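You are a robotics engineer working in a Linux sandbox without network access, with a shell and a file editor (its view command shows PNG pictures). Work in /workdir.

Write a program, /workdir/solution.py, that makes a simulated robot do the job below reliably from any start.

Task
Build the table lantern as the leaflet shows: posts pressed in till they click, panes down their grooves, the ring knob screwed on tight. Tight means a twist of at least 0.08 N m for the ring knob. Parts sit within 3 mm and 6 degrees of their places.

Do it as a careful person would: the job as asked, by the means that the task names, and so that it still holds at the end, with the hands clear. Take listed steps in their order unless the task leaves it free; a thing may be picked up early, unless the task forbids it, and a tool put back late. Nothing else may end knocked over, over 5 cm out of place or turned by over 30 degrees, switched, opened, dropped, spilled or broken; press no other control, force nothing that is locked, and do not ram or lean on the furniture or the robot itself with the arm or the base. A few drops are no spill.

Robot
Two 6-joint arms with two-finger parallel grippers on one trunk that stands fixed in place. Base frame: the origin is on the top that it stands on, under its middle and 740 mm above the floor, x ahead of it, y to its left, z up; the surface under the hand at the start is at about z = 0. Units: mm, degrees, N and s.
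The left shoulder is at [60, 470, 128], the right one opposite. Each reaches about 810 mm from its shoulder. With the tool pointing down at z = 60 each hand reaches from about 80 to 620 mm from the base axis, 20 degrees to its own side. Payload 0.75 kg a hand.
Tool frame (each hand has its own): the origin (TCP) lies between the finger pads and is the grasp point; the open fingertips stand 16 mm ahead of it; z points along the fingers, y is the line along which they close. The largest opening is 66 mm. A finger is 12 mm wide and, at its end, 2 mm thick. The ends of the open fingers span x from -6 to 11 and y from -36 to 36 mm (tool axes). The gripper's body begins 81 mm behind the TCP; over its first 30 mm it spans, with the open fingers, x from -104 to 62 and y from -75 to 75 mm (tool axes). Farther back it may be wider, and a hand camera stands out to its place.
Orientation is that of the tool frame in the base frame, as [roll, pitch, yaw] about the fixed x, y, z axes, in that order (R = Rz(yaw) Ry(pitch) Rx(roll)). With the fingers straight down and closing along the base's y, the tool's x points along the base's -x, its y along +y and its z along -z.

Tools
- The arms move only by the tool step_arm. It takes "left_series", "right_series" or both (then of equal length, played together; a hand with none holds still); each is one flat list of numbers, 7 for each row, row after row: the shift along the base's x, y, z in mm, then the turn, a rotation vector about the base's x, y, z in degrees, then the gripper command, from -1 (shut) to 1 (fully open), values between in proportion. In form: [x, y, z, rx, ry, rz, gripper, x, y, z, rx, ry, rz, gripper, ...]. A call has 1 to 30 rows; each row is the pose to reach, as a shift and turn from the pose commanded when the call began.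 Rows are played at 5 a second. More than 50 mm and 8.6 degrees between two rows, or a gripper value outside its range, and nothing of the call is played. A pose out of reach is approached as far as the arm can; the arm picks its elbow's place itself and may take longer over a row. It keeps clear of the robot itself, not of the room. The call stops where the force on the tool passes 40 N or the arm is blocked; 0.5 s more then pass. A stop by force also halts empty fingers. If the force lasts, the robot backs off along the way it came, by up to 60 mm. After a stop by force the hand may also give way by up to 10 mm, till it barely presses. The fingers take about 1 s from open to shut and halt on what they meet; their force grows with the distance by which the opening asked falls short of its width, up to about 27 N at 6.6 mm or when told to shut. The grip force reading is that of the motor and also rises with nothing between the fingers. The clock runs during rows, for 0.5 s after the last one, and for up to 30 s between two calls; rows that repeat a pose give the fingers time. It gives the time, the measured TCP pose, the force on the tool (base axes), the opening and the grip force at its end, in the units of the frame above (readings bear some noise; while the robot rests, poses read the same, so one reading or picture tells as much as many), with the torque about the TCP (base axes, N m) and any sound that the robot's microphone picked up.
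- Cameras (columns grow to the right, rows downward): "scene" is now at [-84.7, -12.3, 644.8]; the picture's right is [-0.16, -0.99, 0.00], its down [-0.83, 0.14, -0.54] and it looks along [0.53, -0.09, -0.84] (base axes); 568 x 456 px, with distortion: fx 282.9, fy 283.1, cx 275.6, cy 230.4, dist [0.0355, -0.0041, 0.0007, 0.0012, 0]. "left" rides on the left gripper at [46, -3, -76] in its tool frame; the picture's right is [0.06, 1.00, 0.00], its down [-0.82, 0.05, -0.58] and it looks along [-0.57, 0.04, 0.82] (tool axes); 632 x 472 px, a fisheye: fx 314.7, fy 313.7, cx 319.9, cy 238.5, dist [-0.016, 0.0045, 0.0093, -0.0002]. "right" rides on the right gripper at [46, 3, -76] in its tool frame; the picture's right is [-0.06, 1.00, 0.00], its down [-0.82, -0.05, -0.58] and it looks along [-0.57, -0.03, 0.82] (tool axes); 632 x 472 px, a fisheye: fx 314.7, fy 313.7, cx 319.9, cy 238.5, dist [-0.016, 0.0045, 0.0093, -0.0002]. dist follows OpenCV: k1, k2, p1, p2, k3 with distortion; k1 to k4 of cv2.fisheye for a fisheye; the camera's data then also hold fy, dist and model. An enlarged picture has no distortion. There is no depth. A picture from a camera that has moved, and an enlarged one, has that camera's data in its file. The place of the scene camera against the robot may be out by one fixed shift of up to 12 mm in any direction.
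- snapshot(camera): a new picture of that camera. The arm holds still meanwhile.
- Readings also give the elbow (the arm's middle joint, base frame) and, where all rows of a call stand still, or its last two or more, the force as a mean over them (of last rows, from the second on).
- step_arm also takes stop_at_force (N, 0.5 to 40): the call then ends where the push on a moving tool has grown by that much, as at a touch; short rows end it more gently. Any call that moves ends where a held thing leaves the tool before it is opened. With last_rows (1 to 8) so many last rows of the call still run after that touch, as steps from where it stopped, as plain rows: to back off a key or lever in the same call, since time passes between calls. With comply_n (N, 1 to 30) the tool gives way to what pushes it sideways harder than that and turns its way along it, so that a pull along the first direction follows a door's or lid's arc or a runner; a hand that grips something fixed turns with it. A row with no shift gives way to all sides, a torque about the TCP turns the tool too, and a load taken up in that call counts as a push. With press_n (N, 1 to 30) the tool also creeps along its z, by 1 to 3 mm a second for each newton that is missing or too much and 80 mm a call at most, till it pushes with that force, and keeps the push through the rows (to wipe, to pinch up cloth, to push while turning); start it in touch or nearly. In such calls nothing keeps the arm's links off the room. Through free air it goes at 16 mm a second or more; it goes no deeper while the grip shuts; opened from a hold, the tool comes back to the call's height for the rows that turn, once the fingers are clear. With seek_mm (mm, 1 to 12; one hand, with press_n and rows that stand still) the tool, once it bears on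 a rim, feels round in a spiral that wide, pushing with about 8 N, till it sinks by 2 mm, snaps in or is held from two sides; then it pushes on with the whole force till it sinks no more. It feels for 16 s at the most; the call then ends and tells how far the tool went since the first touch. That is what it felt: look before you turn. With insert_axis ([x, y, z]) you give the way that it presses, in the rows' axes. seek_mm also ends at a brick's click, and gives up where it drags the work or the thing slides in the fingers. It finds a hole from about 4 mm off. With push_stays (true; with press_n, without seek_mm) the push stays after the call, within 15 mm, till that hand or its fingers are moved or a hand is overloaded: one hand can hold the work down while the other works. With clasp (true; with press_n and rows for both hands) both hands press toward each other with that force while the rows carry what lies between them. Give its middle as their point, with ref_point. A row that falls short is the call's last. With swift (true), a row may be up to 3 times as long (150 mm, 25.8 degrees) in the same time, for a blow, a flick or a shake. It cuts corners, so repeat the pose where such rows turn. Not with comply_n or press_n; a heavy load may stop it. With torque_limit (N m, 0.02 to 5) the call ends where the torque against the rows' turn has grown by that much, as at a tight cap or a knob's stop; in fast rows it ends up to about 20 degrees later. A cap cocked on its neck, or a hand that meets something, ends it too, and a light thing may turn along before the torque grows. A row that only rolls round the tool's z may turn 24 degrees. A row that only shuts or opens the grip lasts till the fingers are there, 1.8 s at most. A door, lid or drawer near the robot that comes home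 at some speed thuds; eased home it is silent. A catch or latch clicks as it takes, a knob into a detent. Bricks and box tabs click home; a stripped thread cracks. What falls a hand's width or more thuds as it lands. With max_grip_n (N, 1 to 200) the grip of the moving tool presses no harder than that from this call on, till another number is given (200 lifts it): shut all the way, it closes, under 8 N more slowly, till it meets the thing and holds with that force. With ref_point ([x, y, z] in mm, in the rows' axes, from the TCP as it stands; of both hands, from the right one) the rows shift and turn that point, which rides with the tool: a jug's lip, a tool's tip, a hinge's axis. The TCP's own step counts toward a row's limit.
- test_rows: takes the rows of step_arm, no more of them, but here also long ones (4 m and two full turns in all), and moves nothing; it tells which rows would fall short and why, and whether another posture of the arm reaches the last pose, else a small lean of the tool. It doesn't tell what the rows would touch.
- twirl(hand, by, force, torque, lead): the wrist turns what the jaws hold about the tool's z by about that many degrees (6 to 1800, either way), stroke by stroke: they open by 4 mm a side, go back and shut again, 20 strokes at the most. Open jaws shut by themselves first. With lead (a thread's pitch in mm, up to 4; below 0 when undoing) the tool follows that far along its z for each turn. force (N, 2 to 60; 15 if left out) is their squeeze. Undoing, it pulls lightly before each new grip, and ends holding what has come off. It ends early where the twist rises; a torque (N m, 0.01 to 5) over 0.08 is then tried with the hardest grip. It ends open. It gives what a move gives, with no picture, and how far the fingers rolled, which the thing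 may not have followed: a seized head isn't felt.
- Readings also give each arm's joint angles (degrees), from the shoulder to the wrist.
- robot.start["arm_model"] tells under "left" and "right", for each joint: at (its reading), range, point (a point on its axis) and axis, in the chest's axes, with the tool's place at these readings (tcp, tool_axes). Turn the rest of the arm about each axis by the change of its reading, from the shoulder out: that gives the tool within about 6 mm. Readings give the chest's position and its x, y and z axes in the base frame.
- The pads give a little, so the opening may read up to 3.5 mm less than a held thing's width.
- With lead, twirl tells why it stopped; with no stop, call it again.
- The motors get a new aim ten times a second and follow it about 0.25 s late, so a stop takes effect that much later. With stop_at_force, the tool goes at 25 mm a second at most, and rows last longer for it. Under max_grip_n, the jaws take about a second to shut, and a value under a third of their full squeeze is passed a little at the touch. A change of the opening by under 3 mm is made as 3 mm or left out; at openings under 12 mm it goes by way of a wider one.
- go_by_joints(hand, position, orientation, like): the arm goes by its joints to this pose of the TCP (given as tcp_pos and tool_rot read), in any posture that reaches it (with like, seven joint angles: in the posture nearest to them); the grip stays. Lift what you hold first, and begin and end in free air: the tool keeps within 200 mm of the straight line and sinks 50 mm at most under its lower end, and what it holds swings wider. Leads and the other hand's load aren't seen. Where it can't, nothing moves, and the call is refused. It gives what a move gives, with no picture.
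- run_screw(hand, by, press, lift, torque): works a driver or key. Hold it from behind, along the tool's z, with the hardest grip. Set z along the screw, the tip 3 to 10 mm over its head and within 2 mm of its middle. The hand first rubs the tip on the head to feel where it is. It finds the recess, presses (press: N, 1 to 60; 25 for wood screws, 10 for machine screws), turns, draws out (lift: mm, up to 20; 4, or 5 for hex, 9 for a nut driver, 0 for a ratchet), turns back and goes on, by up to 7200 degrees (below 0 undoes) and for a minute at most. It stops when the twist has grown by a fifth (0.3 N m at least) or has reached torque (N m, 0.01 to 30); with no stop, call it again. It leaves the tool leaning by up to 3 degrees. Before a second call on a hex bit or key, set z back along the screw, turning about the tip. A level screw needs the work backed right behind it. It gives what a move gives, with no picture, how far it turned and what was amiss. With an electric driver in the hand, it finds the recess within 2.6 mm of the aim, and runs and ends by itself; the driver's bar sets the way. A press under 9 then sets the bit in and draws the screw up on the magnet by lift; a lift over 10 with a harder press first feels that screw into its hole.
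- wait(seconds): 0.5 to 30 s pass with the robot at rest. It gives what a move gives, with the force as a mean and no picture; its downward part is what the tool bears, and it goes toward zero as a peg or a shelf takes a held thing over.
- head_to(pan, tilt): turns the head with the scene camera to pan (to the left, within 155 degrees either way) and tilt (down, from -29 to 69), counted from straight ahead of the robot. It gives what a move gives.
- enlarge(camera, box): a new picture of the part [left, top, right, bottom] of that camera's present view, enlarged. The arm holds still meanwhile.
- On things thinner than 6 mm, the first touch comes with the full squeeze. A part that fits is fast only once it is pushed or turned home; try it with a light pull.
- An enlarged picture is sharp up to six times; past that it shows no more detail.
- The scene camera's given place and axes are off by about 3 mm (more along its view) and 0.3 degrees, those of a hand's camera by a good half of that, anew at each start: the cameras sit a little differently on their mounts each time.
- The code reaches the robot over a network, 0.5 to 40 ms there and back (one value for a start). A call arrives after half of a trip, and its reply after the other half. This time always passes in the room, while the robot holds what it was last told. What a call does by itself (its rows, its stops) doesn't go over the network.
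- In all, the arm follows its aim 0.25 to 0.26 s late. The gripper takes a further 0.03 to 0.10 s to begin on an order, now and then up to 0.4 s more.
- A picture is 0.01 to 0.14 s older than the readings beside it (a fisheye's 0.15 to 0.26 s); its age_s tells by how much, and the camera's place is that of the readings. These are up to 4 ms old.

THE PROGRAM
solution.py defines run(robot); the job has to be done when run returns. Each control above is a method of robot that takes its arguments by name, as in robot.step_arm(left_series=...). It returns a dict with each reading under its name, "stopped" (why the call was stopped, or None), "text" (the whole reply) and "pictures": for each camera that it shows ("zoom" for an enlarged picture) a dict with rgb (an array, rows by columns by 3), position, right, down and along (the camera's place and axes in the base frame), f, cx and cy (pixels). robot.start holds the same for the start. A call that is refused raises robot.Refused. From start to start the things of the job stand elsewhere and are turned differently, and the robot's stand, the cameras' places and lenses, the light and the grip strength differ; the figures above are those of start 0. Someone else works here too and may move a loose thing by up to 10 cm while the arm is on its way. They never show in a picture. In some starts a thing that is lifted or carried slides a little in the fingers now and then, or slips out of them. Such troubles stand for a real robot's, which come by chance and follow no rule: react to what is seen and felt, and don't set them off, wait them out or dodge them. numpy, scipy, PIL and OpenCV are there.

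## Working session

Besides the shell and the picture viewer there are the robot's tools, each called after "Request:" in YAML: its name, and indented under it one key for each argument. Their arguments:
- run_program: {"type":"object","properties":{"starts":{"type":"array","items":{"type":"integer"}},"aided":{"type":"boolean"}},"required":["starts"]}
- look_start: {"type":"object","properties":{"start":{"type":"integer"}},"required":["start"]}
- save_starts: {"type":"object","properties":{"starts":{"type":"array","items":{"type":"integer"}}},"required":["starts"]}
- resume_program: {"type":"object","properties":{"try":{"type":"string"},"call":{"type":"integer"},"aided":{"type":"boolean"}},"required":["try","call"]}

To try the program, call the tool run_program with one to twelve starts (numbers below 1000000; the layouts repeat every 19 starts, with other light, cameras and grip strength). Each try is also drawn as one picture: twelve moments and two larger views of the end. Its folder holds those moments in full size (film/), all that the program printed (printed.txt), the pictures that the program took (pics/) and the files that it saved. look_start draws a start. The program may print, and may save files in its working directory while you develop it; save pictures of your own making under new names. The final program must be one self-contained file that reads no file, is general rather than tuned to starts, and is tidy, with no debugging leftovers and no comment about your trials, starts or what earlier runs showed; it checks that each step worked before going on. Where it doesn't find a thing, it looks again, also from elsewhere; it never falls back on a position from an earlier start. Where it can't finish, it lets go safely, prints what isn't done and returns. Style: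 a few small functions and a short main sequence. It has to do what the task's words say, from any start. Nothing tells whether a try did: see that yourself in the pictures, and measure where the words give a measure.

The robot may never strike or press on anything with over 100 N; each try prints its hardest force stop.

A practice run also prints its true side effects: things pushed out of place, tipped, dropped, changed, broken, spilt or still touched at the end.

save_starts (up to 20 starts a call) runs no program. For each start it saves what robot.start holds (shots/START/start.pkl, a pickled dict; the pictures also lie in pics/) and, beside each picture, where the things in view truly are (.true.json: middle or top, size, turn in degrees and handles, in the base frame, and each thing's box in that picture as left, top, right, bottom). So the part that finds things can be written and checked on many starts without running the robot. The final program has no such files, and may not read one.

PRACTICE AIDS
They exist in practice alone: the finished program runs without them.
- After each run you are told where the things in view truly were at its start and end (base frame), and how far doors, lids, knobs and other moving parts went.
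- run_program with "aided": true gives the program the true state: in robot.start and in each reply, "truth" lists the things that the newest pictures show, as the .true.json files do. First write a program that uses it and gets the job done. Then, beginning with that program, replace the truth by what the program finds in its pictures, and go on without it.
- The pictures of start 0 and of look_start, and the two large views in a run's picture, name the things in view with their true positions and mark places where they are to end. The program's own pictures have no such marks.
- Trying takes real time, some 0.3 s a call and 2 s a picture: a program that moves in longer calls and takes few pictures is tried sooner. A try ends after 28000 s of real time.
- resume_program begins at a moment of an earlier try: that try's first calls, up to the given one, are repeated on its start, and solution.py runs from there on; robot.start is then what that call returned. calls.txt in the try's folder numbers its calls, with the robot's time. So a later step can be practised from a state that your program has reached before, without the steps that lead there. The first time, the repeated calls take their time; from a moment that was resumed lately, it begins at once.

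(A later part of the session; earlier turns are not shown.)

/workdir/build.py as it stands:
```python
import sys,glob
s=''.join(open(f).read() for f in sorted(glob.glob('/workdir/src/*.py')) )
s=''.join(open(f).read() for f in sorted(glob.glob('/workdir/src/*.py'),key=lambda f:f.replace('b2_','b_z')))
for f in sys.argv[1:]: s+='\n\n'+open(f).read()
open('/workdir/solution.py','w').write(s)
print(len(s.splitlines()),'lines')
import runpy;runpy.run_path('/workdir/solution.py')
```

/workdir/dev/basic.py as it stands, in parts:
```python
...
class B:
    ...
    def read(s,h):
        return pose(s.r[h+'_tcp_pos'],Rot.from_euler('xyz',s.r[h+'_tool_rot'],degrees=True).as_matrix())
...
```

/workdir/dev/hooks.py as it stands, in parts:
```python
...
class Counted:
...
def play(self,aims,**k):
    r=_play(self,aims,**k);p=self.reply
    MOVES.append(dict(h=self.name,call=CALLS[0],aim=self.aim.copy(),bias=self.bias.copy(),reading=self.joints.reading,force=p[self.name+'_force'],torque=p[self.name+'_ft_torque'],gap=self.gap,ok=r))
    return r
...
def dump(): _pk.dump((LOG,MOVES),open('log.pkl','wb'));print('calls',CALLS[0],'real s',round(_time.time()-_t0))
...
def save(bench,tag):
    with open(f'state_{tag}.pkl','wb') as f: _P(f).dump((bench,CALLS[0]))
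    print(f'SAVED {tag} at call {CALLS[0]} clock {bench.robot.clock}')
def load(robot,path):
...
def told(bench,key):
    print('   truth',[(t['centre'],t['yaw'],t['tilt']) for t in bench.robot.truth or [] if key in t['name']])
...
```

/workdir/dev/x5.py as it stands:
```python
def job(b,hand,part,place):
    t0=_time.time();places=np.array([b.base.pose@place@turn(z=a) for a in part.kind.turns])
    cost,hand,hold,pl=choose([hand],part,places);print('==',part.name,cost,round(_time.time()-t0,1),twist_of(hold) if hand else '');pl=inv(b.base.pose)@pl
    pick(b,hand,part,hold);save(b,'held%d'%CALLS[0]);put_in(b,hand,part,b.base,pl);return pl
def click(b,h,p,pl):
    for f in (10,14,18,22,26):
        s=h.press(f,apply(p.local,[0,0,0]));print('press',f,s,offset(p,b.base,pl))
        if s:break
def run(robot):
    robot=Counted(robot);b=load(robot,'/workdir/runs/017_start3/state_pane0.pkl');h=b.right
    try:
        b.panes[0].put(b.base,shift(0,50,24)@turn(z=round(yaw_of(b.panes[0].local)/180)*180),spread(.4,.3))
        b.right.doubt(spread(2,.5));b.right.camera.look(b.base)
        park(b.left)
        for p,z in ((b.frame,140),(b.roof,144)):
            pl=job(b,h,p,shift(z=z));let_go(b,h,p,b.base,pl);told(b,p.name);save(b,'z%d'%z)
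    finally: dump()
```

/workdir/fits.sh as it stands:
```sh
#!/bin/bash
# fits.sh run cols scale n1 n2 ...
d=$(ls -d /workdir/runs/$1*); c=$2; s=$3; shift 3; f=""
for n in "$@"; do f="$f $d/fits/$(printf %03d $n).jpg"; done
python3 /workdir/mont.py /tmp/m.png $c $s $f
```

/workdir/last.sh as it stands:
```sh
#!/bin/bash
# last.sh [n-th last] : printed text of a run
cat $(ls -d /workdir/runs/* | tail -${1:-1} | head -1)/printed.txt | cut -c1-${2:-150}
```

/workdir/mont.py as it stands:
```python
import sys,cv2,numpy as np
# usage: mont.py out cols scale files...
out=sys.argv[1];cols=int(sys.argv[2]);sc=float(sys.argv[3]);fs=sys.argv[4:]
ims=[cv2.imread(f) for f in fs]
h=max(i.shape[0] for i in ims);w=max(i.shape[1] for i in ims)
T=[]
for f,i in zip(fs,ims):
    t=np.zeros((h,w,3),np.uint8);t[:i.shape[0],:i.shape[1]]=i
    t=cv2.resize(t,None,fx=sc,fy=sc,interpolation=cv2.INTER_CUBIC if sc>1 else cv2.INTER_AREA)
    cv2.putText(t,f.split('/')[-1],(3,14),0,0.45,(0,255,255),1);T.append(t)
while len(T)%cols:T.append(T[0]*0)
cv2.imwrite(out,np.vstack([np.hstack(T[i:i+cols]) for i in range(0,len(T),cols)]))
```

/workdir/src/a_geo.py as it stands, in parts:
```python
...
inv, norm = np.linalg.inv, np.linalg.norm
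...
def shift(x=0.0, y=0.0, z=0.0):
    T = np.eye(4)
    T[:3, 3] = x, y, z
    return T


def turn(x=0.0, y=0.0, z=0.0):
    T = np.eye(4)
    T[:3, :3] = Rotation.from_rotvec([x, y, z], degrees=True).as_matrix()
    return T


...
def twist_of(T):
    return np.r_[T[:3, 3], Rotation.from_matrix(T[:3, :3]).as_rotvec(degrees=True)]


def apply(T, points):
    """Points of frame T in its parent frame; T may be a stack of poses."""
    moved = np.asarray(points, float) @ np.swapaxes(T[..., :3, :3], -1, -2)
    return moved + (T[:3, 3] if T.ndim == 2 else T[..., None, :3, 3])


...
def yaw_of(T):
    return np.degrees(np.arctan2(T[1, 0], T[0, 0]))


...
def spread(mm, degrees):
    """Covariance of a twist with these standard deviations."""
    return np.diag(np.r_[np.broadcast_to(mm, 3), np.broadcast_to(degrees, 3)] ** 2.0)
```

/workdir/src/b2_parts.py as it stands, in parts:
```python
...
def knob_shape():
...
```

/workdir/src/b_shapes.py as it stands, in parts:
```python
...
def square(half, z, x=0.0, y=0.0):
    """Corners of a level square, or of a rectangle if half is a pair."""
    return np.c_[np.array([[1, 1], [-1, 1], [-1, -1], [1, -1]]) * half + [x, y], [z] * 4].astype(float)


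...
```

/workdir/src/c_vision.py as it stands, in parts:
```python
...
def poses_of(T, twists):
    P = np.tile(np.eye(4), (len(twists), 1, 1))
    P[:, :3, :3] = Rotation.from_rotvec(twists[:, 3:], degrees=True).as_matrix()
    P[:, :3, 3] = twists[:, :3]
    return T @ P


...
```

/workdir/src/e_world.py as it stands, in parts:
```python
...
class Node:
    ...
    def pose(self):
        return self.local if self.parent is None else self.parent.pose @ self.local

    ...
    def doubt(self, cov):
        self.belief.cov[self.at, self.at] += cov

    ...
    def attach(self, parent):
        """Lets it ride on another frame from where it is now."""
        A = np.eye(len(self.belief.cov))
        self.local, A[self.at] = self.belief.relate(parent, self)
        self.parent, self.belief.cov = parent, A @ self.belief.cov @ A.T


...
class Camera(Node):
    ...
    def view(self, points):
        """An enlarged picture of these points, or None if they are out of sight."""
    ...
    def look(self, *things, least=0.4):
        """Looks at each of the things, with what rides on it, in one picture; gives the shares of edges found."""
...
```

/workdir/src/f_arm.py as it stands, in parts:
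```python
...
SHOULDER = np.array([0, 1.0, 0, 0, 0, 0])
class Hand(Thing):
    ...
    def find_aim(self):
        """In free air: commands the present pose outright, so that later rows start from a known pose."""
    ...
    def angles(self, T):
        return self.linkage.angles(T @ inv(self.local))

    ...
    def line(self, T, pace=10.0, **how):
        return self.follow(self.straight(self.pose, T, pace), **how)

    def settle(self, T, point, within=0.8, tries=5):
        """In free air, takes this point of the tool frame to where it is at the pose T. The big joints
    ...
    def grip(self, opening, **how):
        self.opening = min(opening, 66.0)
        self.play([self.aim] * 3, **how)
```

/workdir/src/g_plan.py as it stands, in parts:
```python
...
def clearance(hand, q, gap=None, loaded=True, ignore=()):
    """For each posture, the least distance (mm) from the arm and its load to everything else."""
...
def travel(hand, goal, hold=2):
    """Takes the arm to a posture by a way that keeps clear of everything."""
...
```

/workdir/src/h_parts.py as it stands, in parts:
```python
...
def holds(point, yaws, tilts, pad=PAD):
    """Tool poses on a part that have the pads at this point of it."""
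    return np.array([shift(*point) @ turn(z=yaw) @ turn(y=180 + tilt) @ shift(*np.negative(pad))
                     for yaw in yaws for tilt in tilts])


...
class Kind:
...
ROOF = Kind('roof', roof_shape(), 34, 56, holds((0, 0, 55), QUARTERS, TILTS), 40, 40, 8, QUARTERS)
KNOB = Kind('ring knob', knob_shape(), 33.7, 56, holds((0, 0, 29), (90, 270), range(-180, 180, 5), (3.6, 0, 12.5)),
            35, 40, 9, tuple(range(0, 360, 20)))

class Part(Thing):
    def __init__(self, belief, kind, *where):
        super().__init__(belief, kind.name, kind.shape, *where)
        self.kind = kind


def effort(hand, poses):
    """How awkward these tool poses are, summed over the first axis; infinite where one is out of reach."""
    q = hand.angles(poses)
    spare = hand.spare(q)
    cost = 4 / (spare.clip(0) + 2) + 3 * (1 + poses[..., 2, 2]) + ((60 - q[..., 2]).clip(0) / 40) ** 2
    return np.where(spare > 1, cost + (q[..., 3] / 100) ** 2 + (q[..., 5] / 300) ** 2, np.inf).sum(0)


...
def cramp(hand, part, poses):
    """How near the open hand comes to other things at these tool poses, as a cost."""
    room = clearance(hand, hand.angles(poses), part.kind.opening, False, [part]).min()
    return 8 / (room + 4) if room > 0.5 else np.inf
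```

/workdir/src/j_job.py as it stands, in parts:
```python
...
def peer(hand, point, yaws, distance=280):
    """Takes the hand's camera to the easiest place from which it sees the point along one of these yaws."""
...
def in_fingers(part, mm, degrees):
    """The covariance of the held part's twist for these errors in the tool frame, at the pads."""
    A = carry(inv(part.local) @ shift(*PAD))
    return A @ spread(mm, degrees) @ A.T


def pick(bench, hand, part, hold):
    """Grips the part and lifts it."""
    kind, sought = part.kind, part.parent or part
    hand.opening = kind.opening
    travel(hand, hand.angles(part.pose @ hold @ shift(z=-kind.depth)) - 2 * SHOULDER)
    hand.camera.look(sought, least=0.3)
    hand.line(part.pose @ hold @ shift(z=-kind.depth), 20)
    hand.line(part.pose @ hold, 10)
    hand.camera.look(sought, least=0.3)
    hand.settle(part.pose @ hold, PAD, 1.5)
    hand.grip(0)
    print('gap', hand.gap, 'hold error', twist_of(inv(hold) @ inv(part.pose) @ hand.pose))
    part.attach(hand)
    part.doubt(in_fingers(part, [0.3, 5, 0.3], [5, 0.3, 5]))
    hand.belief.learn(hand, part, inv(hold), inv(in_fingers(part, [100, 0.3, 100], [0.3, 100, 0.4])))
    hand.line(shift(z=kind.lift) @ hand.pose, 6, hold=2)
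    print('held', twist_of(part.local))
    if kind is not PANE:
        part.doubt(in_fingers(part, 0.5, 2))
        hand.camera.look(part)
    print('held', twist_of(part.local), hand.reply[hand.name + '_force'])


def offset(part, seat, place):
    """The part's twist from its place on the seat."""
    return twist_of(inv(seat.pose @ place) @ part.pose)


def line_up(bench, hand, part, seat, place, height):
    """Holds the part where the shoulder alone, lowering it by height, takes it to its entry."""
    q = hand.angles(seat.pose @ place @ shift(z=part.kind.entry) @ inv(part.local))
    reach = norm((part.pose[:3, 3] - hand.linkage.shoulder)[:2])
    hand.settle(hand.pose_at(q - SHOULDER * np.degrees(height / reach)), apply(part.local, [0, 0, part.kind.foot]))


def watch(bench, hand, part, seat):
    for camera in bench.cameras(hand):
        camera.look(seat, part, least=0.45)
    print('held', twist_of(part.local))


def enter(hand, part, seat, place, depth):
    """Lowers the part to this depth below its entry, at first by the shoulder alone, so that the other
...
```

Request:
resume_program:
  try: "017_start3"
  call: 232
  aided: true

```text
start 3: the program ran to its end; ended at 372 s after 52 calls; force stops 0; side effects: none; picture: runs/018_start3/film.png
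truly, at the start (base frame, mm): cast lantern base middle [212.0, 26.0, 17.0], turned 39.0 degrees; snowflake pane middle [383.0, 376.0, 64.0], turned -9.0 degrees; snowflake pane middle [375.0, 326.0, 64.0], turned -9.0 degrees; snowflake pane middle [367.0, 277.0, 64.0], turned -9.0 degrees; snowflake pane middle [359.0, 228.0, 64.0], turned -9.0 degrees; beeswax candle middle [195.0, -303.0, 35.0], turned 161.0 degrees; top frame middle [139.0, -179.0, 6.0], turned -176.0 degrees; lantern roof middle [375.0, -184.0, 38.0], turned -60.0 degrees; corner post middle [196.0, 308.0, 76.0], turned -124.0 degrees; corner post middle [168.0, 266.0, 76.0], turned -124.0 degrees; corner post middle [141.0, 225.0, 76.0], turned -124.0 degrees; corner post middle [113.0, 183.0, 76.0], turned -124.0 degrees; ring knob middle [392.0, -331.0, 8.0], turned 67.0 degrees; pane board middle [371.0, 300.0, 13.0], turned -99.0 degrees; lantern leaflet middle [581.0, 10.0, 133.0], turned -89.0 degrees; post board middle [154.0, 246.0, 11.0], turned -124.0 degrees
truly, at the end (base frame, mm): cast lantern base middle [212.0, 26.0, 17.0], turned 39.0 degrees; snowflake pane middle [180.0, 64.0, 81.0], turned 39.0 degrees; snowflake pane middle [375.0, 326.0, 64.0], turned -9.0 degrees; snowflake pane middle [367.0, 277.0, 64.0], turned -9.0 degrees; snowflake pane middle [359.0, 228.0, 64.0], turned -9.0 degrees; beeswax candle middle [211.0, 25.0, 59.0], turned 99.0 degrees; top frame middle [212.0, 26.0, 145.0], turned 130.0 degrees; lantern roof middle [211.0, 26.0, 181.0], turned 40.0 degrees; corner post middle [219.0, 96.0, 79.0], turned -51.0 degrees; corner post middle [282.0, 19.0, 79.0], turned -51.0 degrees; corner post middle [141.0, 33.0, 79.0], turned -141.0 degrees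; corner post middle [205.0, -44.0, 79.0], turned -140.0 degrees; ring knob middle [392.0, -331.0, 8.0], turned 67.0 degrees; post board middle [154.0, 247.0, 11.0], turned -124.0 degrees; lantern leaflet middle [581.0, 10.0, 133.0], turned -89.0 degrees; pane board middle [371.0, 300.0, 13.0], turned -99.0 degrees
1]
  [015 c257] scene>top frame 0.77 n567 d[-0.2 -0.1 -0.7  0.3 -0.4  0.1] chi2 sd[0.2 0.2 0.5 0.4 0.4 0.2]
left at [-0.2  0.1 -0.1  0.2 -0.1 -0.1]
   truth [([212.0, 26.0, 145.0], 129.0, 0)]
SAVED z140 at call 257 clock 337.0
== roof 2.836263923790373 0.1 [   0.     0.6   66.6 -119.3  119.3   15.7]
  [016 c259] right>roof 0.82 n878 d[ 0.6 -2.6 -0.5 -0.3 -0.4  0.1] chi4 sd[0.2 0.1 0.4 0.2 0.2 0.1]
  [017 c262] right>roof 0.81 n741 d[-0.3 -0.3 -0.6 -0.1 -0.1  0.1] chi1 sd[0.2 0.1 0.3 0.2 0.2 0.1]
gap 33.5 hold error [-0.6  1.6 -0.8 -0.1  0.1  0.3]
held [  18.3   -0.    64.9  119.3 -119.3  -15.6]
  [018 c267] right>roof 0.81 n702 d[ 0.4  0.4  0.2 -0.2 -0.4  0. ] chi1 sd[0.2 0.1 0.4 0.4 0.3 0.1]
held [  17.8   -0.4   64.8  119.3 -119.5  -16.1] [-0.4, 1.2, -3.8]
SAVED held267 at call 267 clock 350.4
held [  17.8   -0.4   64.8  119.3 -119.5  -16.1]
  [019 c269] right>base 0.64 n322 d[ 1.3  0.3 -0.1  0.  -0.2  0.2] chi1 sd[0.7 0.2 1.1 0.1 0.3 0.1]
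  [020 c269] right>roof 0.74 n716 d[ 0.  -0.1 -0.2 -0.3  0.  -0. ] chi0 sd[0.1 0.2 0.4 0.4 0.2 0.1]
  [021 c270] scene>base 0.76 n881 d[ 0.1  0.  -0.1  0.   0.   0. ] chi0 sd[0.1 0.1 0.4 0.1 0.1 0.1]
  [022 c270] scene>roof 0.86 n506 d[ 0.6 -0.5 -0.3  0.3  0.2 -0. ] chi4 sd[0.3 0.2 0.7 0.3 0.2 0.2]
held [  18.    -0.3   64.8  119.2 -119.4  -16.2]
hover [-0.1  0.4 12.3  0.4 -0.1 -0. ]
  [023 c275] right>base 0.70 n308 d[ 0.3 -0.1  0.1 -0.1  0.  -0. ] chi1 sd[0.5 0.1 0.6 0.1 0.2 0.1]
  [024 c275] right>roof 0.77 n714 d[ 0.  -0.  -0.1 -0.1  0.  -0. ] chi0 sd[0.1 0.1 0.3 0.3 0.1 0.1]
  [025 c276] scene>base 0.75 n901 d[-0.   0.1  0.1  0.1  0.   0. ] chi1 sd[0.1 0.1 0.4 0.  0.1 0.1]
  [026 c276] scene>roof 0.77 n525 d[ 0.4 -0.1 -0.4  0.1  0.1  0. ] chi1 sd[0.3 0.2 0.6 0.2 0.2 0.1]
held [  18.    -0.3   64.8  119.2 -119.4  -16.2]
hover [-0.2 -0.3 12.1  0.4  0.  -0. ]
enter [ 0.5  0.   1.   0.3 -0.3  0. ] [3.0, 4.2, 1.1]
down -2 [ 0.9  0.  -0.1  0.3 -0.4  0.1] [2.1, 0.3, 8.4] [-0.31, 0.2, 0.07]
  [027 c283] right>base 0.68 n1508 d[ 0.6 -0.5 -0.1 -0.1 -0.1  0.1] chi1 sd[0.5 0.3 0.4 0.1 0.2 0.1]
  [028 c283] right>roof 0.78 n861 d[-0.1  0.1 -0.2 -0.   0.1  0.1] chi0 sd[0.2 0.1 0.4 0.3 0.3 0.1]
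  [029 c284] scene>base 0.80 n1566 d[ 0.  -0.  -0.2 -0.   0.   0.1] chi1 sd[0.1 0.1 0.4 0.  0.1 0.1]
  [030 c284] scene>roof 0.85 n582 d[ 0.1  0.  -0.4  0.   0.   0.1] chi1 sd[0.3 0.2 0.5 0.2 0.3 0.2]
left at [-0.1  0.2 -0.3 -0.   0.1  0.1]
   truth [([211.0, 26.0, 181.0], 40.0, 0)]
SAVED z144 at call 284 clock 371.3
calls 284 real s 238
```

```bash
cd /workdir && ./last.sh 1 150 | head -32; ./fits.sh 018 3 0.7 4 5 11 19 21 29
```

```text
  [000 c233] right>base 0.71 n2392 d[-2.1  0.4 -2.1 -0.6  0.2  0.2] chi3 sd[0.6 0.6 0.8 0.3 0.3 0.2]
== top frame 3.6421966657001383 0.1 [-50.5  -3.6  18.5 127.3 127.3  -0. ]
  [001 c236] right>top frame 0.83 n484 d[ 1.3 -2.5  0.1  0.3 -0.3  0.1] chi7 sd[0.3 0.1 0.4 0.3 0.3 0.2]
  [002 c239] right>top frame 0.81 n480 d[ 0.4 -0.6 -0.3  0.2 -0.1  0.1] chi2 sd[0.2 0.1 0.3 0.3 0.2 0.1]
gap 21.4 hold error [ 0.6  1.3 -0.4 -0.1 -0.1  0.2]
held [   3.1   50.5   18.9 -127.2 -127.2    0.1]
  [003 c242] right>top frame 0.80 n472 d[-0.7  0.4 -0.3 -0.   0.1  0.2] chi1 sd[0.2 0.1 0.3 0.4 0.4 0.2]
held [   3.4   50.    19.1 -127.3 -126.9   -0.2] [0.0, 0.4, -3.5]
SAVED held242 at call 242 clock 316.6
held [   3.4   50.    19.1 -127.3 -126.9   -0.2]
  [004 c244] right>base 0.63 n474 d[ 0.8 -0.5 -2.4  0.2 -0.1  0.2] chi5 sd[0.7 0.7 1.  0.3 0.3 0.3]
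  [005 c244] right>top frame 0.84 n468 d[-0.1  0.  -0.  -0.  -0.  -0. ] chi0 sd[0.2 0.1 0.3 0.4 0.3 0.1]
  [006 c245] scene>base 0.77 n1037 d[ 0.   0.   0.1  0.1  0.  -0. ] chi0 sd[0.2 0.1 0.4 0.1 0.1 0.1]
  [007 c245] scene>top frame 0.77 n480 d[-0.4 -0.5 -1.   0.3 -0.4  0.1] chi3 sd[0.3 0.4 0.7 0.4 0.3 0.2]
held [   3.5   49.9   19.3 -127.3 -126.9   -0. ]
hover [-0.6 -0.1 13.7 -0.5 -0.   0. ]
  [008 c249] right>base 0.61 n540 d[ 0.6  1.1 -1.   0.4 -0.2  0.1] chi4 sd[0.5 0.5 0.5 0.2 0.2 0.2]
  [009 c249] right>top frame 0.84 n474 d[-0.1 -0.   0.1 -0.1  0.  -0. ] chi0 sd[0.1 0.1 0.2 0.3 0.2 0.1]
  [010 c250] scene>base 0.77 n987 d[ 0.   0.   0.1  0.  -0.  -0. ] chi0 sd[0.2 0.1 0.4 0.1 0.1 0.1]
  [011 c250] scene>top frame 0.74 n482 d[-0.3 -0.2 -0.6  0.1 -0.3  0.1] chi2 sd[0.2 0.3 0.6 0.3 0.3 0.2]
held [   3.4   49.9   19.3 -127.3 -126.9   -0. ]
hover [-0.5  0.1 13.8 -0.5  0.1 -0. ]
enter [ 0.7 -0.4  0.7  0.1 -0.1 -0.1] [1.2, 3.3, -0.2]
down -2 [ 0.3 -0.3  1.2 -0.2 -0.3 -0.1] [1.7, 5.2, 1.6] [-0.2, 0.05, 0.01]
  [012 c256] right>base 0.71 n899 d[ 0.1  0.4  0.2  0.3 -0.  -0.2] chi2 sd[0.5 0.5 0.4 0.2 0.2 0.2]
  [013 c256] right>top frame 0.84 n482 d[-0.2  0.   0.1  0.2  0.1 -0.1] chi0 sd[0.2 0.1 0.4 0.5 0.6 0.2]
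  [014 c257] scene>base 0.76 n1490 d[ 0.1 -0.1 -0.3  0.  -0.   0. ] chi1 sd[0.2 0.1 0.4 0.1 0.1 0.1]
  [015 c257] scene>top frame 0.77 n567 d[-0.2 -0.1 -0.7  0.3 -0.4  0.1] chi2 sd[0.2 0.2 0.5 0.4 0.4 0.2]
left at [-0.2  0.1 -0.1  0.2 -0.1 -0.1]
   truth [([212.0, 26.0, 145.0], 129.0, 0)]
SAVED z140 at call 257 clock 337.0
== roof 2.836263923790373 0.1 [   0.     0.6   66.6 -119.3  119.3   15.7]
```

View /tmp/m.png

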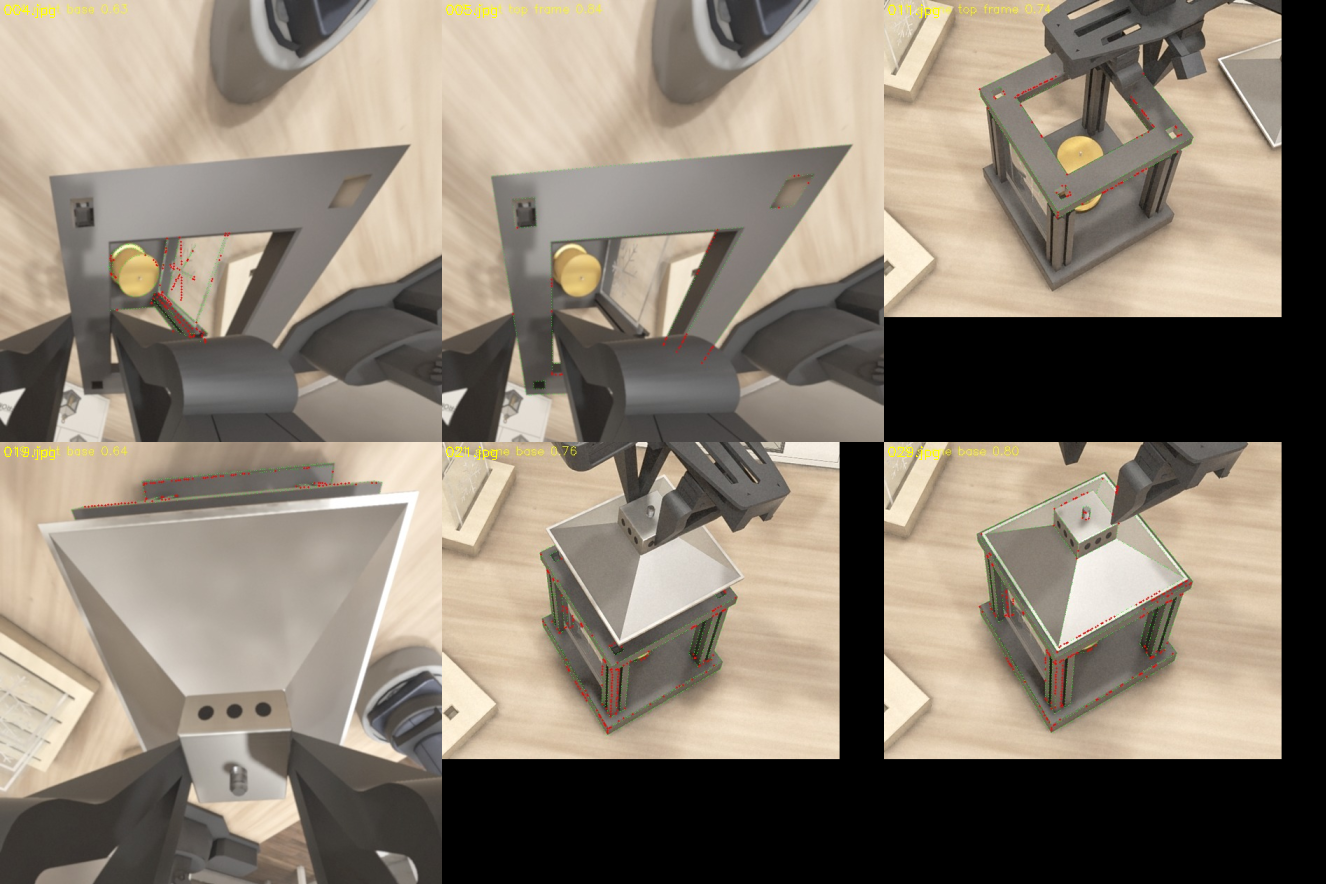

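```bash
cd /workdir && python3 - <<'E'
s=open('src/h_parts.py').read()
i=s.index("KNOB = Kind");j=s.index("class Part")
s=s[:i]+'''ASIDE = [side * tilt for side in (1, -1) for tilt in range(100, 145, 5)]
KNOB = Kind('ring knob', knob_shape(), 33.7, 56, holds((0, 0, 29), (90, 270), (0,), (0, 0, 2)), 40, 40, 9,
            tuple(range(0, 360, 20)))
KNOB_BY_COLLAR = dataclasses.replace(KNOB, width=24, opening=46, holds=holds((0, 0, 5), (90, 270), ASIDE, (3.6, 0, 9)))
KNOB_BY_RING = dataclasses.replace(KNOB, holds=holds((0, 0, 29), (90, 270), np.subtract(ASIDE, 25 * np.sign(ASIDE)), (3.6, 0, 12.5)))


'''+s[j:]
open('src/h_parts.py','w').write(s)
s=open('src/j_job.py').read()
s=s.replace("kind, sought = part.kind, part.parent or part","kind, giver = part.kind, part.parent if isinstance(part.parent, Hand) else None\n    sought = part if giver else part.parent or part")
s=s.replace("    hand.line(shift(z=kind.lift) @ hand.pose, 6, hold=2)\n","""    if giver:
        giver.grip(56)
        giver.line(giver.pose @ shift(z=-60), 12)
    else:
        hand.line(shift(z=kind.lift) @ hand.pose, 6, hold=2)
""")
s=s.replace('''def offset(part''','''def hand_over(bench, giver, taker, part, kind):
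    """Passes the part to the other hand in the air, which takes it as that kind."""
    random = np.random.default_rng(0)
    meetings = poses_of(shift(300, 0, 220), np.c_[random.uniform(-120, 120, (4000, 3)), Rotation.random(4000, 0).as_rotvec(degrees=True)])
    options = [(hold, meetings @ inv(part.local), np.array([meetings @ hold @ shift(z=z) for z in (-kind.depth - 20, 0)])) for hold in kind.holds]
    best = (np.inf,)
    for hold, giving, taking in options:
        cost = effort(giver, np.array([giving, giving @ shift(z=-60)])) + effort(taker, taking)
        for i in np.argsort(cost)[:10]:
            room = min(clearance(giver, giver.angles(giving[i])), clearance(taker, taker.angles(taking[:, i]), 66, ignore=[part]).min())
            best = min(best, (cost[i] + 100 / max(room - 30, 1e-6), hold, giving[i]), key=lambda o: o[0])
    print('meet', best[0], twist_of(best[2]))
    travel(giver, giver.angles(best[2]))
    part.doubt(in_fingers(part, 0.5, 2))
    giver.camera.look(part)
    part.kind = kind
    pick(bench, taker, part, best[1])


def offset(part''')
open('src/j_job.py','w').write(s)
s=open('dev/x5.py').read()
i=s.index("def run")
s=s[:i]+'''def run(robot):
    robot=Counted(robot);b=load(robot,'/workdir/runs/018_start3/state_z144.pkl');h=b.right;p=b.knob
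    try:
        p.kind=KNOB_BY_COLLAR
        c=[effort(h,taking(p.kind,p.pose@H)) for H in p.kind.holds];c=[x+cramp(h,p,taking(p.kind,p.pose@H)) if x<99 else x for x,H in zip(c,p.kind.holds)]
        print(np.array(c));pick(b,h,p,p.kind.holds[np.argmin(c)]);save(b,'collar')
        hand_over(b,h,b.left,p,KNOB);told(b,'knob');save(b,'ring')
        peer(h,apply(b.base.pose,[0,0,200]),range(0,360,15),240)
        h=b.left;place=min((shift(z=209.4)@turn(z=a) for a in range(0,360,10)),key=lambda T:abs(h.angles(b.base.pose@T@inv(p.local))[5]+150))
        travel(h,h.angles(b.base.pose@place@shift(z=9)@inv(p.local))-3*SHOULDER);watch(b,h,p,b.base)
        line_up(b,h,p,b.base,place,5);watch(b,h,p,b.base);line_up(b,h,p,b.base,place,4);print(offset(p,b.base,place));b.place=place;save(b,'over')
    finally: dump()
'''
open('dev/x5.py','w').write(s)
E
python3 build.py dev/hooks.py dev/x5.py
```

```text
1216 lines
```

Request:
resume_program:
  try: "018_start3"
  call: 284
  aided: true

```text
start 3: the program ran to its end; ended at 432 s after 38 calls; force stops 0; side effects: ln ring is still touched; picture: runs/019_start3/film.png
truly, at the start (base frame, mm): cast lantern base middle [212.0, 26.0, 17.0], turned 39.0 degrees; snowflake pane middle [383.0, 376.0, 64.0], turned -9.0 degrees; snowflake pane middle [375.0, 326.0, 64.0], turned -9.0 degrees; snowflake pane middle [367.0, 277.0, 64.0], turned -9.0 degrees; snowflake pane middle [359.0, 228.0, 64.0], turned -9.0 degrees; beeswax candle middle [195.0, -303.0, 35.0], turned 161.0 degrees; top frame middle [139.0, -179.0, 6.0], turned -176.0 degrees; lantern roof middle [375.0, -184.0, 38.0], turned -60.0 degrees; corner post middle [196.0, 308.0, 76.0], turned -124.0 degrees; corner post middle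 [168.0, 266.0, 76.0], turned -124.0 degrees; corner post middle [141.0, 225.0, 76.0], turned -124.0 degrees; corner post middle [113.0, 183.0, 76.0], turned -124.0 degrees; ring knob middle [392.0, -331.0, 8.0], turned 67.0 degrees; pane board middle [371.0, 300.0, 13.0], turned -99.0 degrees; lantern leaflet middle [581.0, 10.0, 133.0], turned -89.0 degrees; post board middle [154.0, 246.0, 11.0], turned -124.0 degrees
truly, at the end (base frame, mm): cast lantern base middle [212.0, 26.0, 17.0], turned 39.0 degrees; snowflake pane middle [180.0, 64.0, 81.0], turned 39.0 degrees; snowflake pane middle [375.0, 326.0, 64.0], turned -9.0 degrees; snowflake pane middle [367.0, 277.0, 64.0], turned -9.0 degrees; snowflake pane middle [359.0, 228.0, 64.0], turned -9.0 degrees; beeswax candle middle [211.0, 25.0, 59.0], turned 99.0 degrees; top frame middle [212.0, 26.0, 145.0], turned 130.0 degrees; lantern roof middle [211.0, 26.0, 181.0], turned 40.0 degrees; corner post middle [219.0, 96.0, 79.0], turned -51.0 degrees; corner post middle [282.0, 19.0, 79.0], turned -51.0 degrees; corner post middle [141.0, 33.0, 79.0], turned -141.0 degrees; corner post middle [205.0, -44.0, 79.0], turned -140.0 degrees; ring knob middle [210.0, 27.0, 243.0], turned -10.0 degrees; post board middle [154.0, 247.0, 11.0], turned -124.0 degrees; pane board middle [371.0, 300.0, 13.0], turned -99.0 degrees; lantern leaflet middle [581.0, 10.0, 133.0], turned -89.0 degrees
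2 n277 d[ 0.4 -0.4 -0.1  0.1  0.1  0.1] chi1 sd[0.1 0.2 0.2 0.1 0.2 0.5]
gap 22.3 hold error [ 2.3  0.4 -0.2  0.1 -0.1 -0.1]
held [  6.2   0.    7.9 -58.  -58.   75.8]
  [002 c293] right>ring knob 0.76 n248 d[ 0.  -0.  -0.5 -0.3 -0.7 -0. ] chi1 sd[0.1 0.2 0.2 0.2 0.3 0.8]
held [  6.7   0.    7.8 -57.8 -58.7  76.1] [-0.1, -0.4, -1.2]
SAVED collar at call 293 clock 388.5
meet 9.206294196480071 [284.   57.  321.7 -80.3  89.9  62.8]
  [003 c295] right>ring knob 0.76 n247 d[ 0.   0.3 -0.4  0.1  0.1 -0.2] chi1 sd[0.1 0.2 0.2 0.2 0.3 0.7]
  [004 c297] left>ring knob 0.66 n247 d[-1.4  0.6 -1.3 -0.1 -0.3  0. ] chi1 sd[0.1 0.2 0.7 0.3 0.4 0.4]
  [005 c300] left>ring knob 0.68 n273 d[-0.  -0.1  0.1  0.1 -0.1  0.3] chi1 sd[0.1 0.1 0.3 0.2 0.2 0.3]
gap 30.6 hold error [-0.4 -1.3 -0.1  0.1  0.3  0.3]
held [   0.2    0.    31.1 -127.1  127.1   -0.3]
  [006 c305] left>ring knob 0.69 n290 d[-0.3 -1.4  1.5 -0.2  0.4 -0.1] chi8 sd[0.1 0.1 0.3 0.3 0.3 0.5]
held [   1.6    0.3   30.   127.1 -126.9    0.3] [0.1, -1.4, -0.8]
   truth [([288.0, 80.0, 328.0], 178.0, 37)]
SAVED ring at call 305 clock 409.3
  [007 c309] left>base 0.86 n966 d[-1.2 -0.7 -0.4 -0.1  0.1  0.1] chi1 sd[0.6 0.7 0.5 0.2 0.2 0.2]
  [008 c309] left>ring knob 0.70 n244 d[ 0.  -0.2  0.1 -0.1 -0.1  0.1] chi1 sd[0.1 0.1 0.3 0.2 0.3 0.5]
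  [009 c310] scene>base 0.81 n1324 d[ 0.1 -0.  -0.  -0.   0.   0.1] chi1 sd[0.1 0.1 0.3 0.  0.1 0.1]
  [010 c310] scene>ring knob 0.79 n27 d[0.1 0.1 0.2 0.  0.1 0. ] chi0 sd[0.4 0.4 0.6 0.3 0.3 0.5]
  [011 c311] right>base 0.66 n1499 d[ 0.5  0.  -0.3 -0.   0.  -0. ] chi0 sd[0.6 0.6 0.9 0.2 0.2 0.2]
  [012 c311] right>ring knob 0.64 n128 d[-0.6  1.9 -0.1 -0.5 -0.4  0.1] chi7 sd[0.3 0.8 0.4 0.4 0.3 0.5]
held [   1.6    0.3   30.   127.1 -127.     0.3]
  [013 c317] left>base 0.88 n907 d[-0.3 -0.1 -0.  -0.1  0.   0. ] chi0 sd[0.5 0.5 0.4 0.2 0.2 0.1]
  [014 c317] left>ring knob 0.67 n238 d[-0.  -0.1  0.1 -0.2  0.2 -0.3] chi2 sd[0.1 0.1 0.2 0.2 0.3 0.4]
  [015 c318] scene>base 0.82 n1355 d[ 0.1 -0.  -0.1 -0.   0.   0. ] chi0 sd[0.1 0.1 0.3 0.  0.  0. ]
  [016 c318] scene>ring knob 0.77 n20 d[0.2 0.2 0.2 0.  0.  0. ] chi1 sd[0.3 0.3 0.5 0.3 0.3 0.5]
  [017 c319] right>base 0.69 n1684 d[-0.1  0.4 -0.   0.   0.1  0. ] chi1 sd[0.4 0.4 0.5 0.1 0.1 0.2]
  [018 c319] right>ring knob 0.66 n142 d[ 0.1 -0.3  1.1 -0.1 -0.3  0.5] chi6 sd[0.2 0.6 0.4 0.3 0.3 0.5]
held [   1.6    0.3   30.   127.2 -126.9    0.3]
[-0.7  1.4 11.6 -0.  -0.2 -0. ]
SAVED over at call 322 clock 432.2
calls 322 real s 228
```

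```bash
cd /workdir && ./fits.sh 019 3 0.7 1 3 5 6 14 18
```

```text
(no output)
```

View /tmp/m.png

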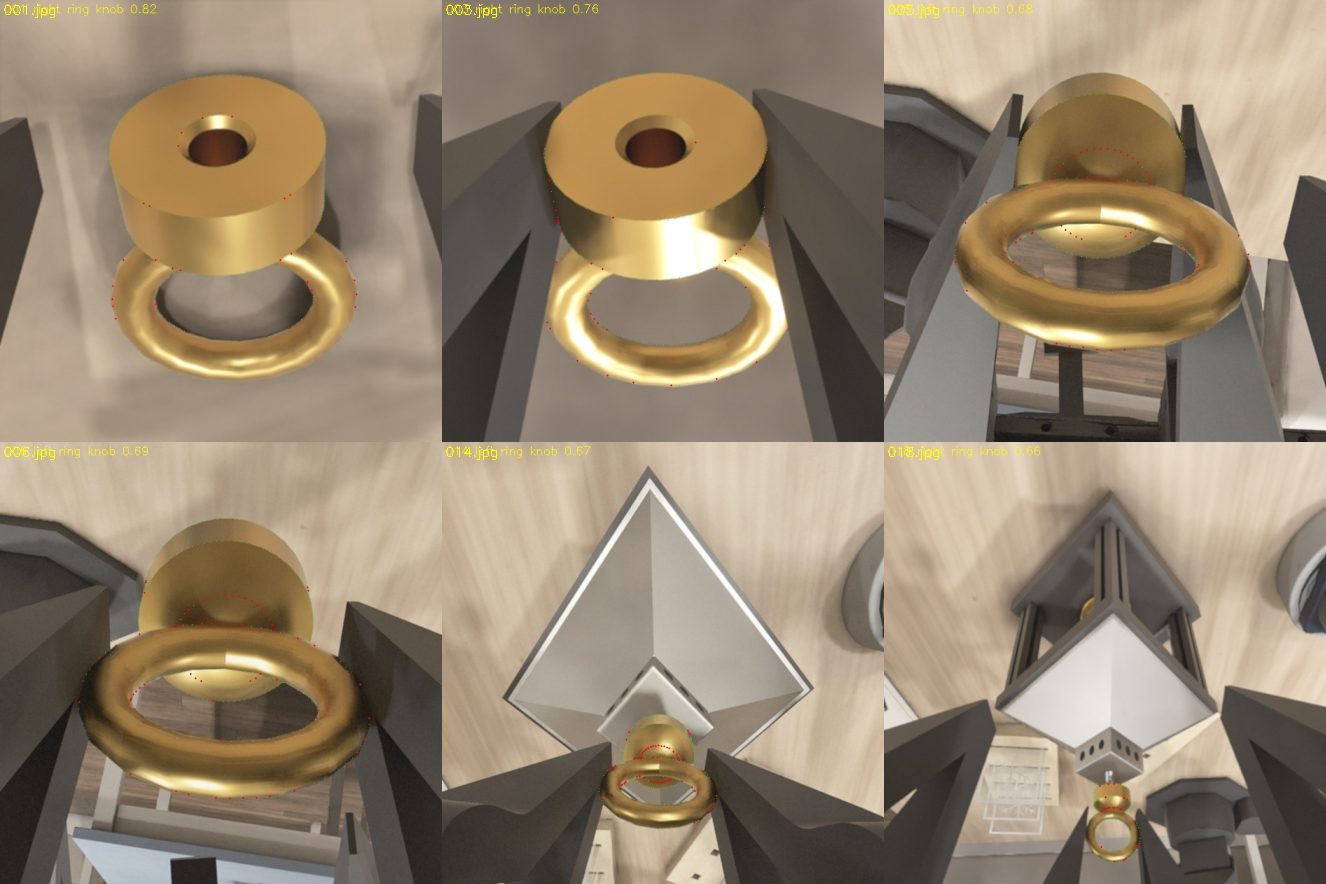

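```bash
cd /workdir && python3 - <<'E'
s=open('dev/x5.py').read()
i=s.index("def run")
s=s[:i]+'''SPIN=np.array([0,0,0,0,0,1.])
def rep(h,tag,b,p,place): print(tag,'off',twist_of(inv(b.base.pose@place)@h.pose@shift(z=31))[:3],'spin %.1f aim-read %.2f'%(h.joints.reading[5],h.aim[5]-h.joints.reading[5]),h.reply['left_force'],h.reply['left_ft_torque'],h.gap)
def run(robot):
    robot=Counted(robot);b=load(robot,'/workdir/runs/019_start3/state_over.pkl');h=b.left;p=b.knob;place=b.place
    try:
        line_up(b,h,p,b.base,place,4);print(offset(p,b.base,place))
        enter(h,p,b.base,place,6);print(offset(p,b.base,place));rep(h,'enter',b,p,place)
        b.right.camera.look(p);print(offset(p,b.base,place))
        for k in range(3):
            h.play([h.aim+SPIN*a for a in (20,40,60,80,100,100)],torque_limit=0.15);rep(h,'turn',b,p,place);print('   knob',offset(p,b.base,place)[:3])
        told(b,'knob')
        h.grip(44);p.attach(b.base);p.doubt(spread(1,3));h.camera.look(p);b.right.camera.look(p);print(offset(p,b.base,place));told(b,'knob');save(b,'on')
        for k in range(20):
            h.play([h.aim-SPIN*a for a in np.r_[np.linspace(22.5,180,8),180]])
            if k==0:
                p.local=p.local@turn(z=180);h.settle(p.pose@min(KNOB.holds,key=lambda H:norm(twist_of(inv(h.pose)@p.pose@H))),(0,0,2));rep(h,'centred',b,p,place)
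            h.grip(0)
            ok=h.play([h.aim+SPIN*a for a in np.r_[np.linspace(22.5,180,8),180]],torque_limit=0.15);rep(h,'stroke %d'%k,b,p,place)
            if not ok: print(h.reply['text']);break
            h.opening=44;h.play([h.aim+SHOULDER*0.06]*3)
        told(b,'knob');save(b,'tight')
    finally: dump()
'''
open('dev/x5.py','w').write(s)
E
python3 build.py dev/hooks.py dev/x5.py
```

```text
1226 lines
```

Request:
resume_program:
  try: "019_start3"
  call: 322
  aided: true

```text
start 3: the program ran to its end; ended at 516 s after 50 calls; force stops 0; side effects: ln ring is still touched; picture: runs/020_start3/film.png
truly, at the start (base frame, mm): cast lantern base middle [212.0, 26.0, 17.0], turned 39.0 degrees; snowflake pane middle [383.0, 376.0, 64.0], turned -9.0 degrees; snowflake pane middle [375.0, 326.0, 64.0], turned -9.0 degrees; snowflake pane middle [367.0, 277.0, 64.0], turned -9.0 degrees; snowflake pane middle [359.0, 228.0, 64.0], turned -9.0 degrees; beeswax candle middle [195.0, -303.0, 35.0], turned 161.0 degrees; top frame middle [139.0, -179.0, 6.0], turned -176.0 degrees; lantern roof middle [375.0, -184.0, 38.0], turned -60.0 degrees; corner post middle [196.0, 308.0, 76.0], turned -124.0 degrees; corner post middle [168.0, 266.0, 76.0], turned -124.0 degrees; corner post middle [141.0, 225.0, 76.0], turned -124.0 degrees; corner post middle [113.0, 183.0, 76.0], turned -124.0 degrees; ring knob middle [392.0, -331.0, 8.0], turned 67.0 degrees; pane board middle [371.0, 300.0, 13.0], turned -99.0 degrees; lantern leaflet middle [581.0, 10.0, 133.0], turned -89.0 degrees; post board middle [154.0, 246.0, 11.0], turned -124.0 degrees
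truly, at the end (base frame, mm): cast lantern base middle [212.0, 26.0, 17.0], turned 39.0 degrees; snowflake pane middle [180.0, 64.0, 81.0], turned 39.0 degrees; snowflake pane middle [375.0, 326.0, 64.0], turned -9.0 degrees; snowflake pane middle [367.0, 277.0, 64.0], turned -9.0 degrees; snowflake pane middle [359.0, 228.0, 64.0], turned -9.0 degrees; beeswax candle middle [211.0, 25.0, 59.0], turned 99.0 degrees; top frame middle [211.0, 26.0, 145.0], turned 129.0 degrees; lantern roof middle [210.0, 26.0, 181.0], turned 39.0 degrees; corner post middle [219.0, 97.0, 79.0], turned -51.0 degrees; corner post middle [282.0, 19.0, 79.0], turned -51.0 degrees; corner post middle [141.0, 33.0, 79.0], turned -141.0 degrees; corner post middle [205.0, -44.0, 79.0], turned -140.0 degrees; ring knob middle [210.0, 26.0, 233.0], turned -161.0 degrees; post board middle [154.0, 247.0, 11.0], turned -124.0 degrees; pane board middle [371.0, 300.0, 13.0], turned -99.0 degrees; lantern leaflet middle [581.0, 10.0, 133.0], turned -89.0 degrees
5  4.9]
   truth [([211.0, 28.0, 238.0], 51.0, 0)]
  [001 c329] left>ring knob 0.66 n291 d[-1.8  0.2  0.6  0.5 -0.3  0.3] chi4 sd[0.1 0.1 0.3 0.3 0.3 0.5]
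  [002 c330] right>ring knob 0.76 n212 d[ 2.5  0.8 -0.4 -0.1  0.1  0.8] chi6 sd[0.5 0.3 0.4 0.3 0.4 0.4]
[-0.1  1.4  5.7 -0.   0.1 61.4]
   truth [([212.0, 28.0, 238.0], 51.0, 0)]
SAVED on at call 330 clock 441.1
centred off [0.4 1.4 5.4] spin -35.8 aim-read -0.32 [0.6, -0.8, -0.8] [0.01, -0.01, 0.01] 44.3
stroke 0 off [0.8 1.7 4.1] spin 143.7 aim-read 0.18 [0.1, -1.2, 1.1] [0.07, -0.12, 0.05] 30.4
stroke 1 off [0.7 1.1 3.3] spin 143.4 aim-read 0.48 [-0.4, 0.3, 0.3] [0.06, -0.07, 0.06] 30.4
stroke 2 off [0.9 1.1 2.3] spin 143.4 aim-read 0.51 [0.4, -3.0, 1.5] [0.12, 0.02, 0.07] 30.2
stroke 3 off [0.6 1.4 2.5] spin 143.2 aim-read 0.70 [-1.4, 1.5, 0.7] [0.02, -0.03, 0.05] 30.4
stroke 4 off [0.6 1.9 1.2] spin 143.5 aim-read 0.40 [0.0, 0.3, 0.2] [-0.06, -0.06, 0.06] 30.1
stroke 5 off [0.9 1.4 1.1] spin 143.5 aim-read 0.41 [0.8, -1.6, 0.4] [0.12, -0.07, 0.05] 30.1
stroke 6 off [0.3 2.2 0.1] spin 143.6 aim-read 0.30 [-0.7, 1.3, -0.1] [0.0, -0.05, 0.03] 29.9
stroke 7 off [-0.3  2.4 -0.8] spin 143.4 aim-read 0.43 [-0.5, 1.3, -0.3] [0.02, -0.04, 0.05] 29.7
stroke 8 off [-0.3  2.8 -1.1] spin 143.7 aim-read 0.22 [-1.1, 1.0, -0.6] [0.08, -0.08, 0.06] 29.2
   !! step_arm stopped in row 6 (left hand): the held thing left the tool; the commanded pose is now the measured one []
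stroke 9 off [2.2 1.5 0.7] spin 86.5 aim-read 0.00 [0.3, 0.6, -0.4] [0.07, -0.08, -0.04] 5.0
clock: 516.0
left_tcp_pos: [215.0, 20.8, 240.2]
left_tool_rot: [179.4, -3.8, 21.8]
left_force: [0.3, 0.6, -0.4]
left_ft_torque: [0.07, -0.08, -0.04]
left_finger_gap: 5.0
left_grip_force: 33.5
left_joint angles: [72.6, 25.1, 0.0, 52.3, -3.9, 102.3, -86.6]
left_elbow: [113.9, 297.2, 374.0]
right_tcp_pos: [198.0, -95.5, 295.3]
right_tool_rot: [-180.0, 24.1, -89.4]
right_force: [-1.2, -0.2, 0.6]
right_ft_torque: [-0.02, 0.02, 0.02]
right_finger_gap: 66.1
right_grip_force: 0.1
right_joint angles: [64.6, -6.1, 0.0, 87.5, 10.6, 76.9, -26.5]
right_elbow: [72.1, -445.0, 433.1]
left joints allow a turn about the tool's z of: [80.0, -260.0]
chest position: [0.2, -0.1, 128.0]
chest axes: [[1.0, 0.0, 0.0], [0.0, 1.0, 0.0], [0.0, 0.0, 1.0]]
head pan, tilt: [9.2, 54.9]
stopped in row 6 (left hand): the held thing left the tool; the commanded pose is now the measured one
   truth [([210.0, 26.0, 233.0], -161.0, 0)]
SAVED tight at call 372 clock 516.0
calls 372 real s 287
```

```bash
cd /workdir && ./last.sh 1 150 | head -12; python3 - <<'E'
s=open('dev/x5.py').read()
i=s.index("def run")
s=s[:i]+'''def run(robot):
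    robot=Counted(robot);b=load(robot,'/workdir/runs/020_start3/state_tight.pkl');h=b.left;p=b.knob;place=b.place
    try:
        h.grip(44);h.find_aim();rep(h,'open',b,p,place)
        h.settle(b.base.pose@place@turn(z=yaw_of(inv(b.base.pose@place)@h.pose@turn(y=180)))@shift(z=29)@turn(y=180)@shift(z=-4),(0,0,2))
        h.grip(0);rep(h,'shut',b,p,place)
        for k in range(22):
            h.play([h.aim+SPIN*2]*2);rep(h,'step %d'%k,b,p,place)
            if k%3==2: b.scene.view(apply(b.base.pose,square(70,100)));print('      ',[(t['name'][:4],t['yaw']) for t in robot.truth if t['name'][:4] in('ring','cast','lant')],h.reply['left_grip_force'])
    finally: dump()
'''
open('dev/x5.py','w').write(s)
E
python3 build.py dev/hooks.py dev/x5.py
```

```text
[-0.7  1.4 11.6 -0.  -0.2 -0. ]
[ 0.5 -0.3  6.1 -0.6 -0.2  0.2]
enter off [0.7 1.2 5. ] spin -154.9 aim-read -0.22 [1.1, -4.8, 3.8] [0.03, 0.04, -0.01] 30.4
  [000 c324] right>ring knob 0.71 n251 d[-1.3 -0.2  0.4  0.2  0.2  0.2] chi8 sd[0.1 0.4 0.3 0.3 0.2 0.5]
[-0.6 -0.4  6.4 -0.6 -0.1  0.2]
turn off [1.6 0.3 4.9] spin -55.6 aim-read 0.49 [2.7, -7.5, 3.0] [-0.05, 0.0, 0.05] 30.2
   knob [0.  0.8 6. ]
turn off [-0.3 -1.   4.4] spin 44.7 aim-read 0.20 [0.2, -5.4, 3.0] [0.02, 0.08, 0.03] 30.2
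   knob [0.5 0.4 5.4]
turn off [-1.5  1.6  3.8] spin 144.4 aim-read 0.51 [-1.3, -0.6, -0.6] [-0.16, 0.1, 0.01] 30.2
   knob [-0.2  0.5  4.9]
   truth [([211.0, 28.0, 238.0], 51.0, 0)]
1216 lines
```

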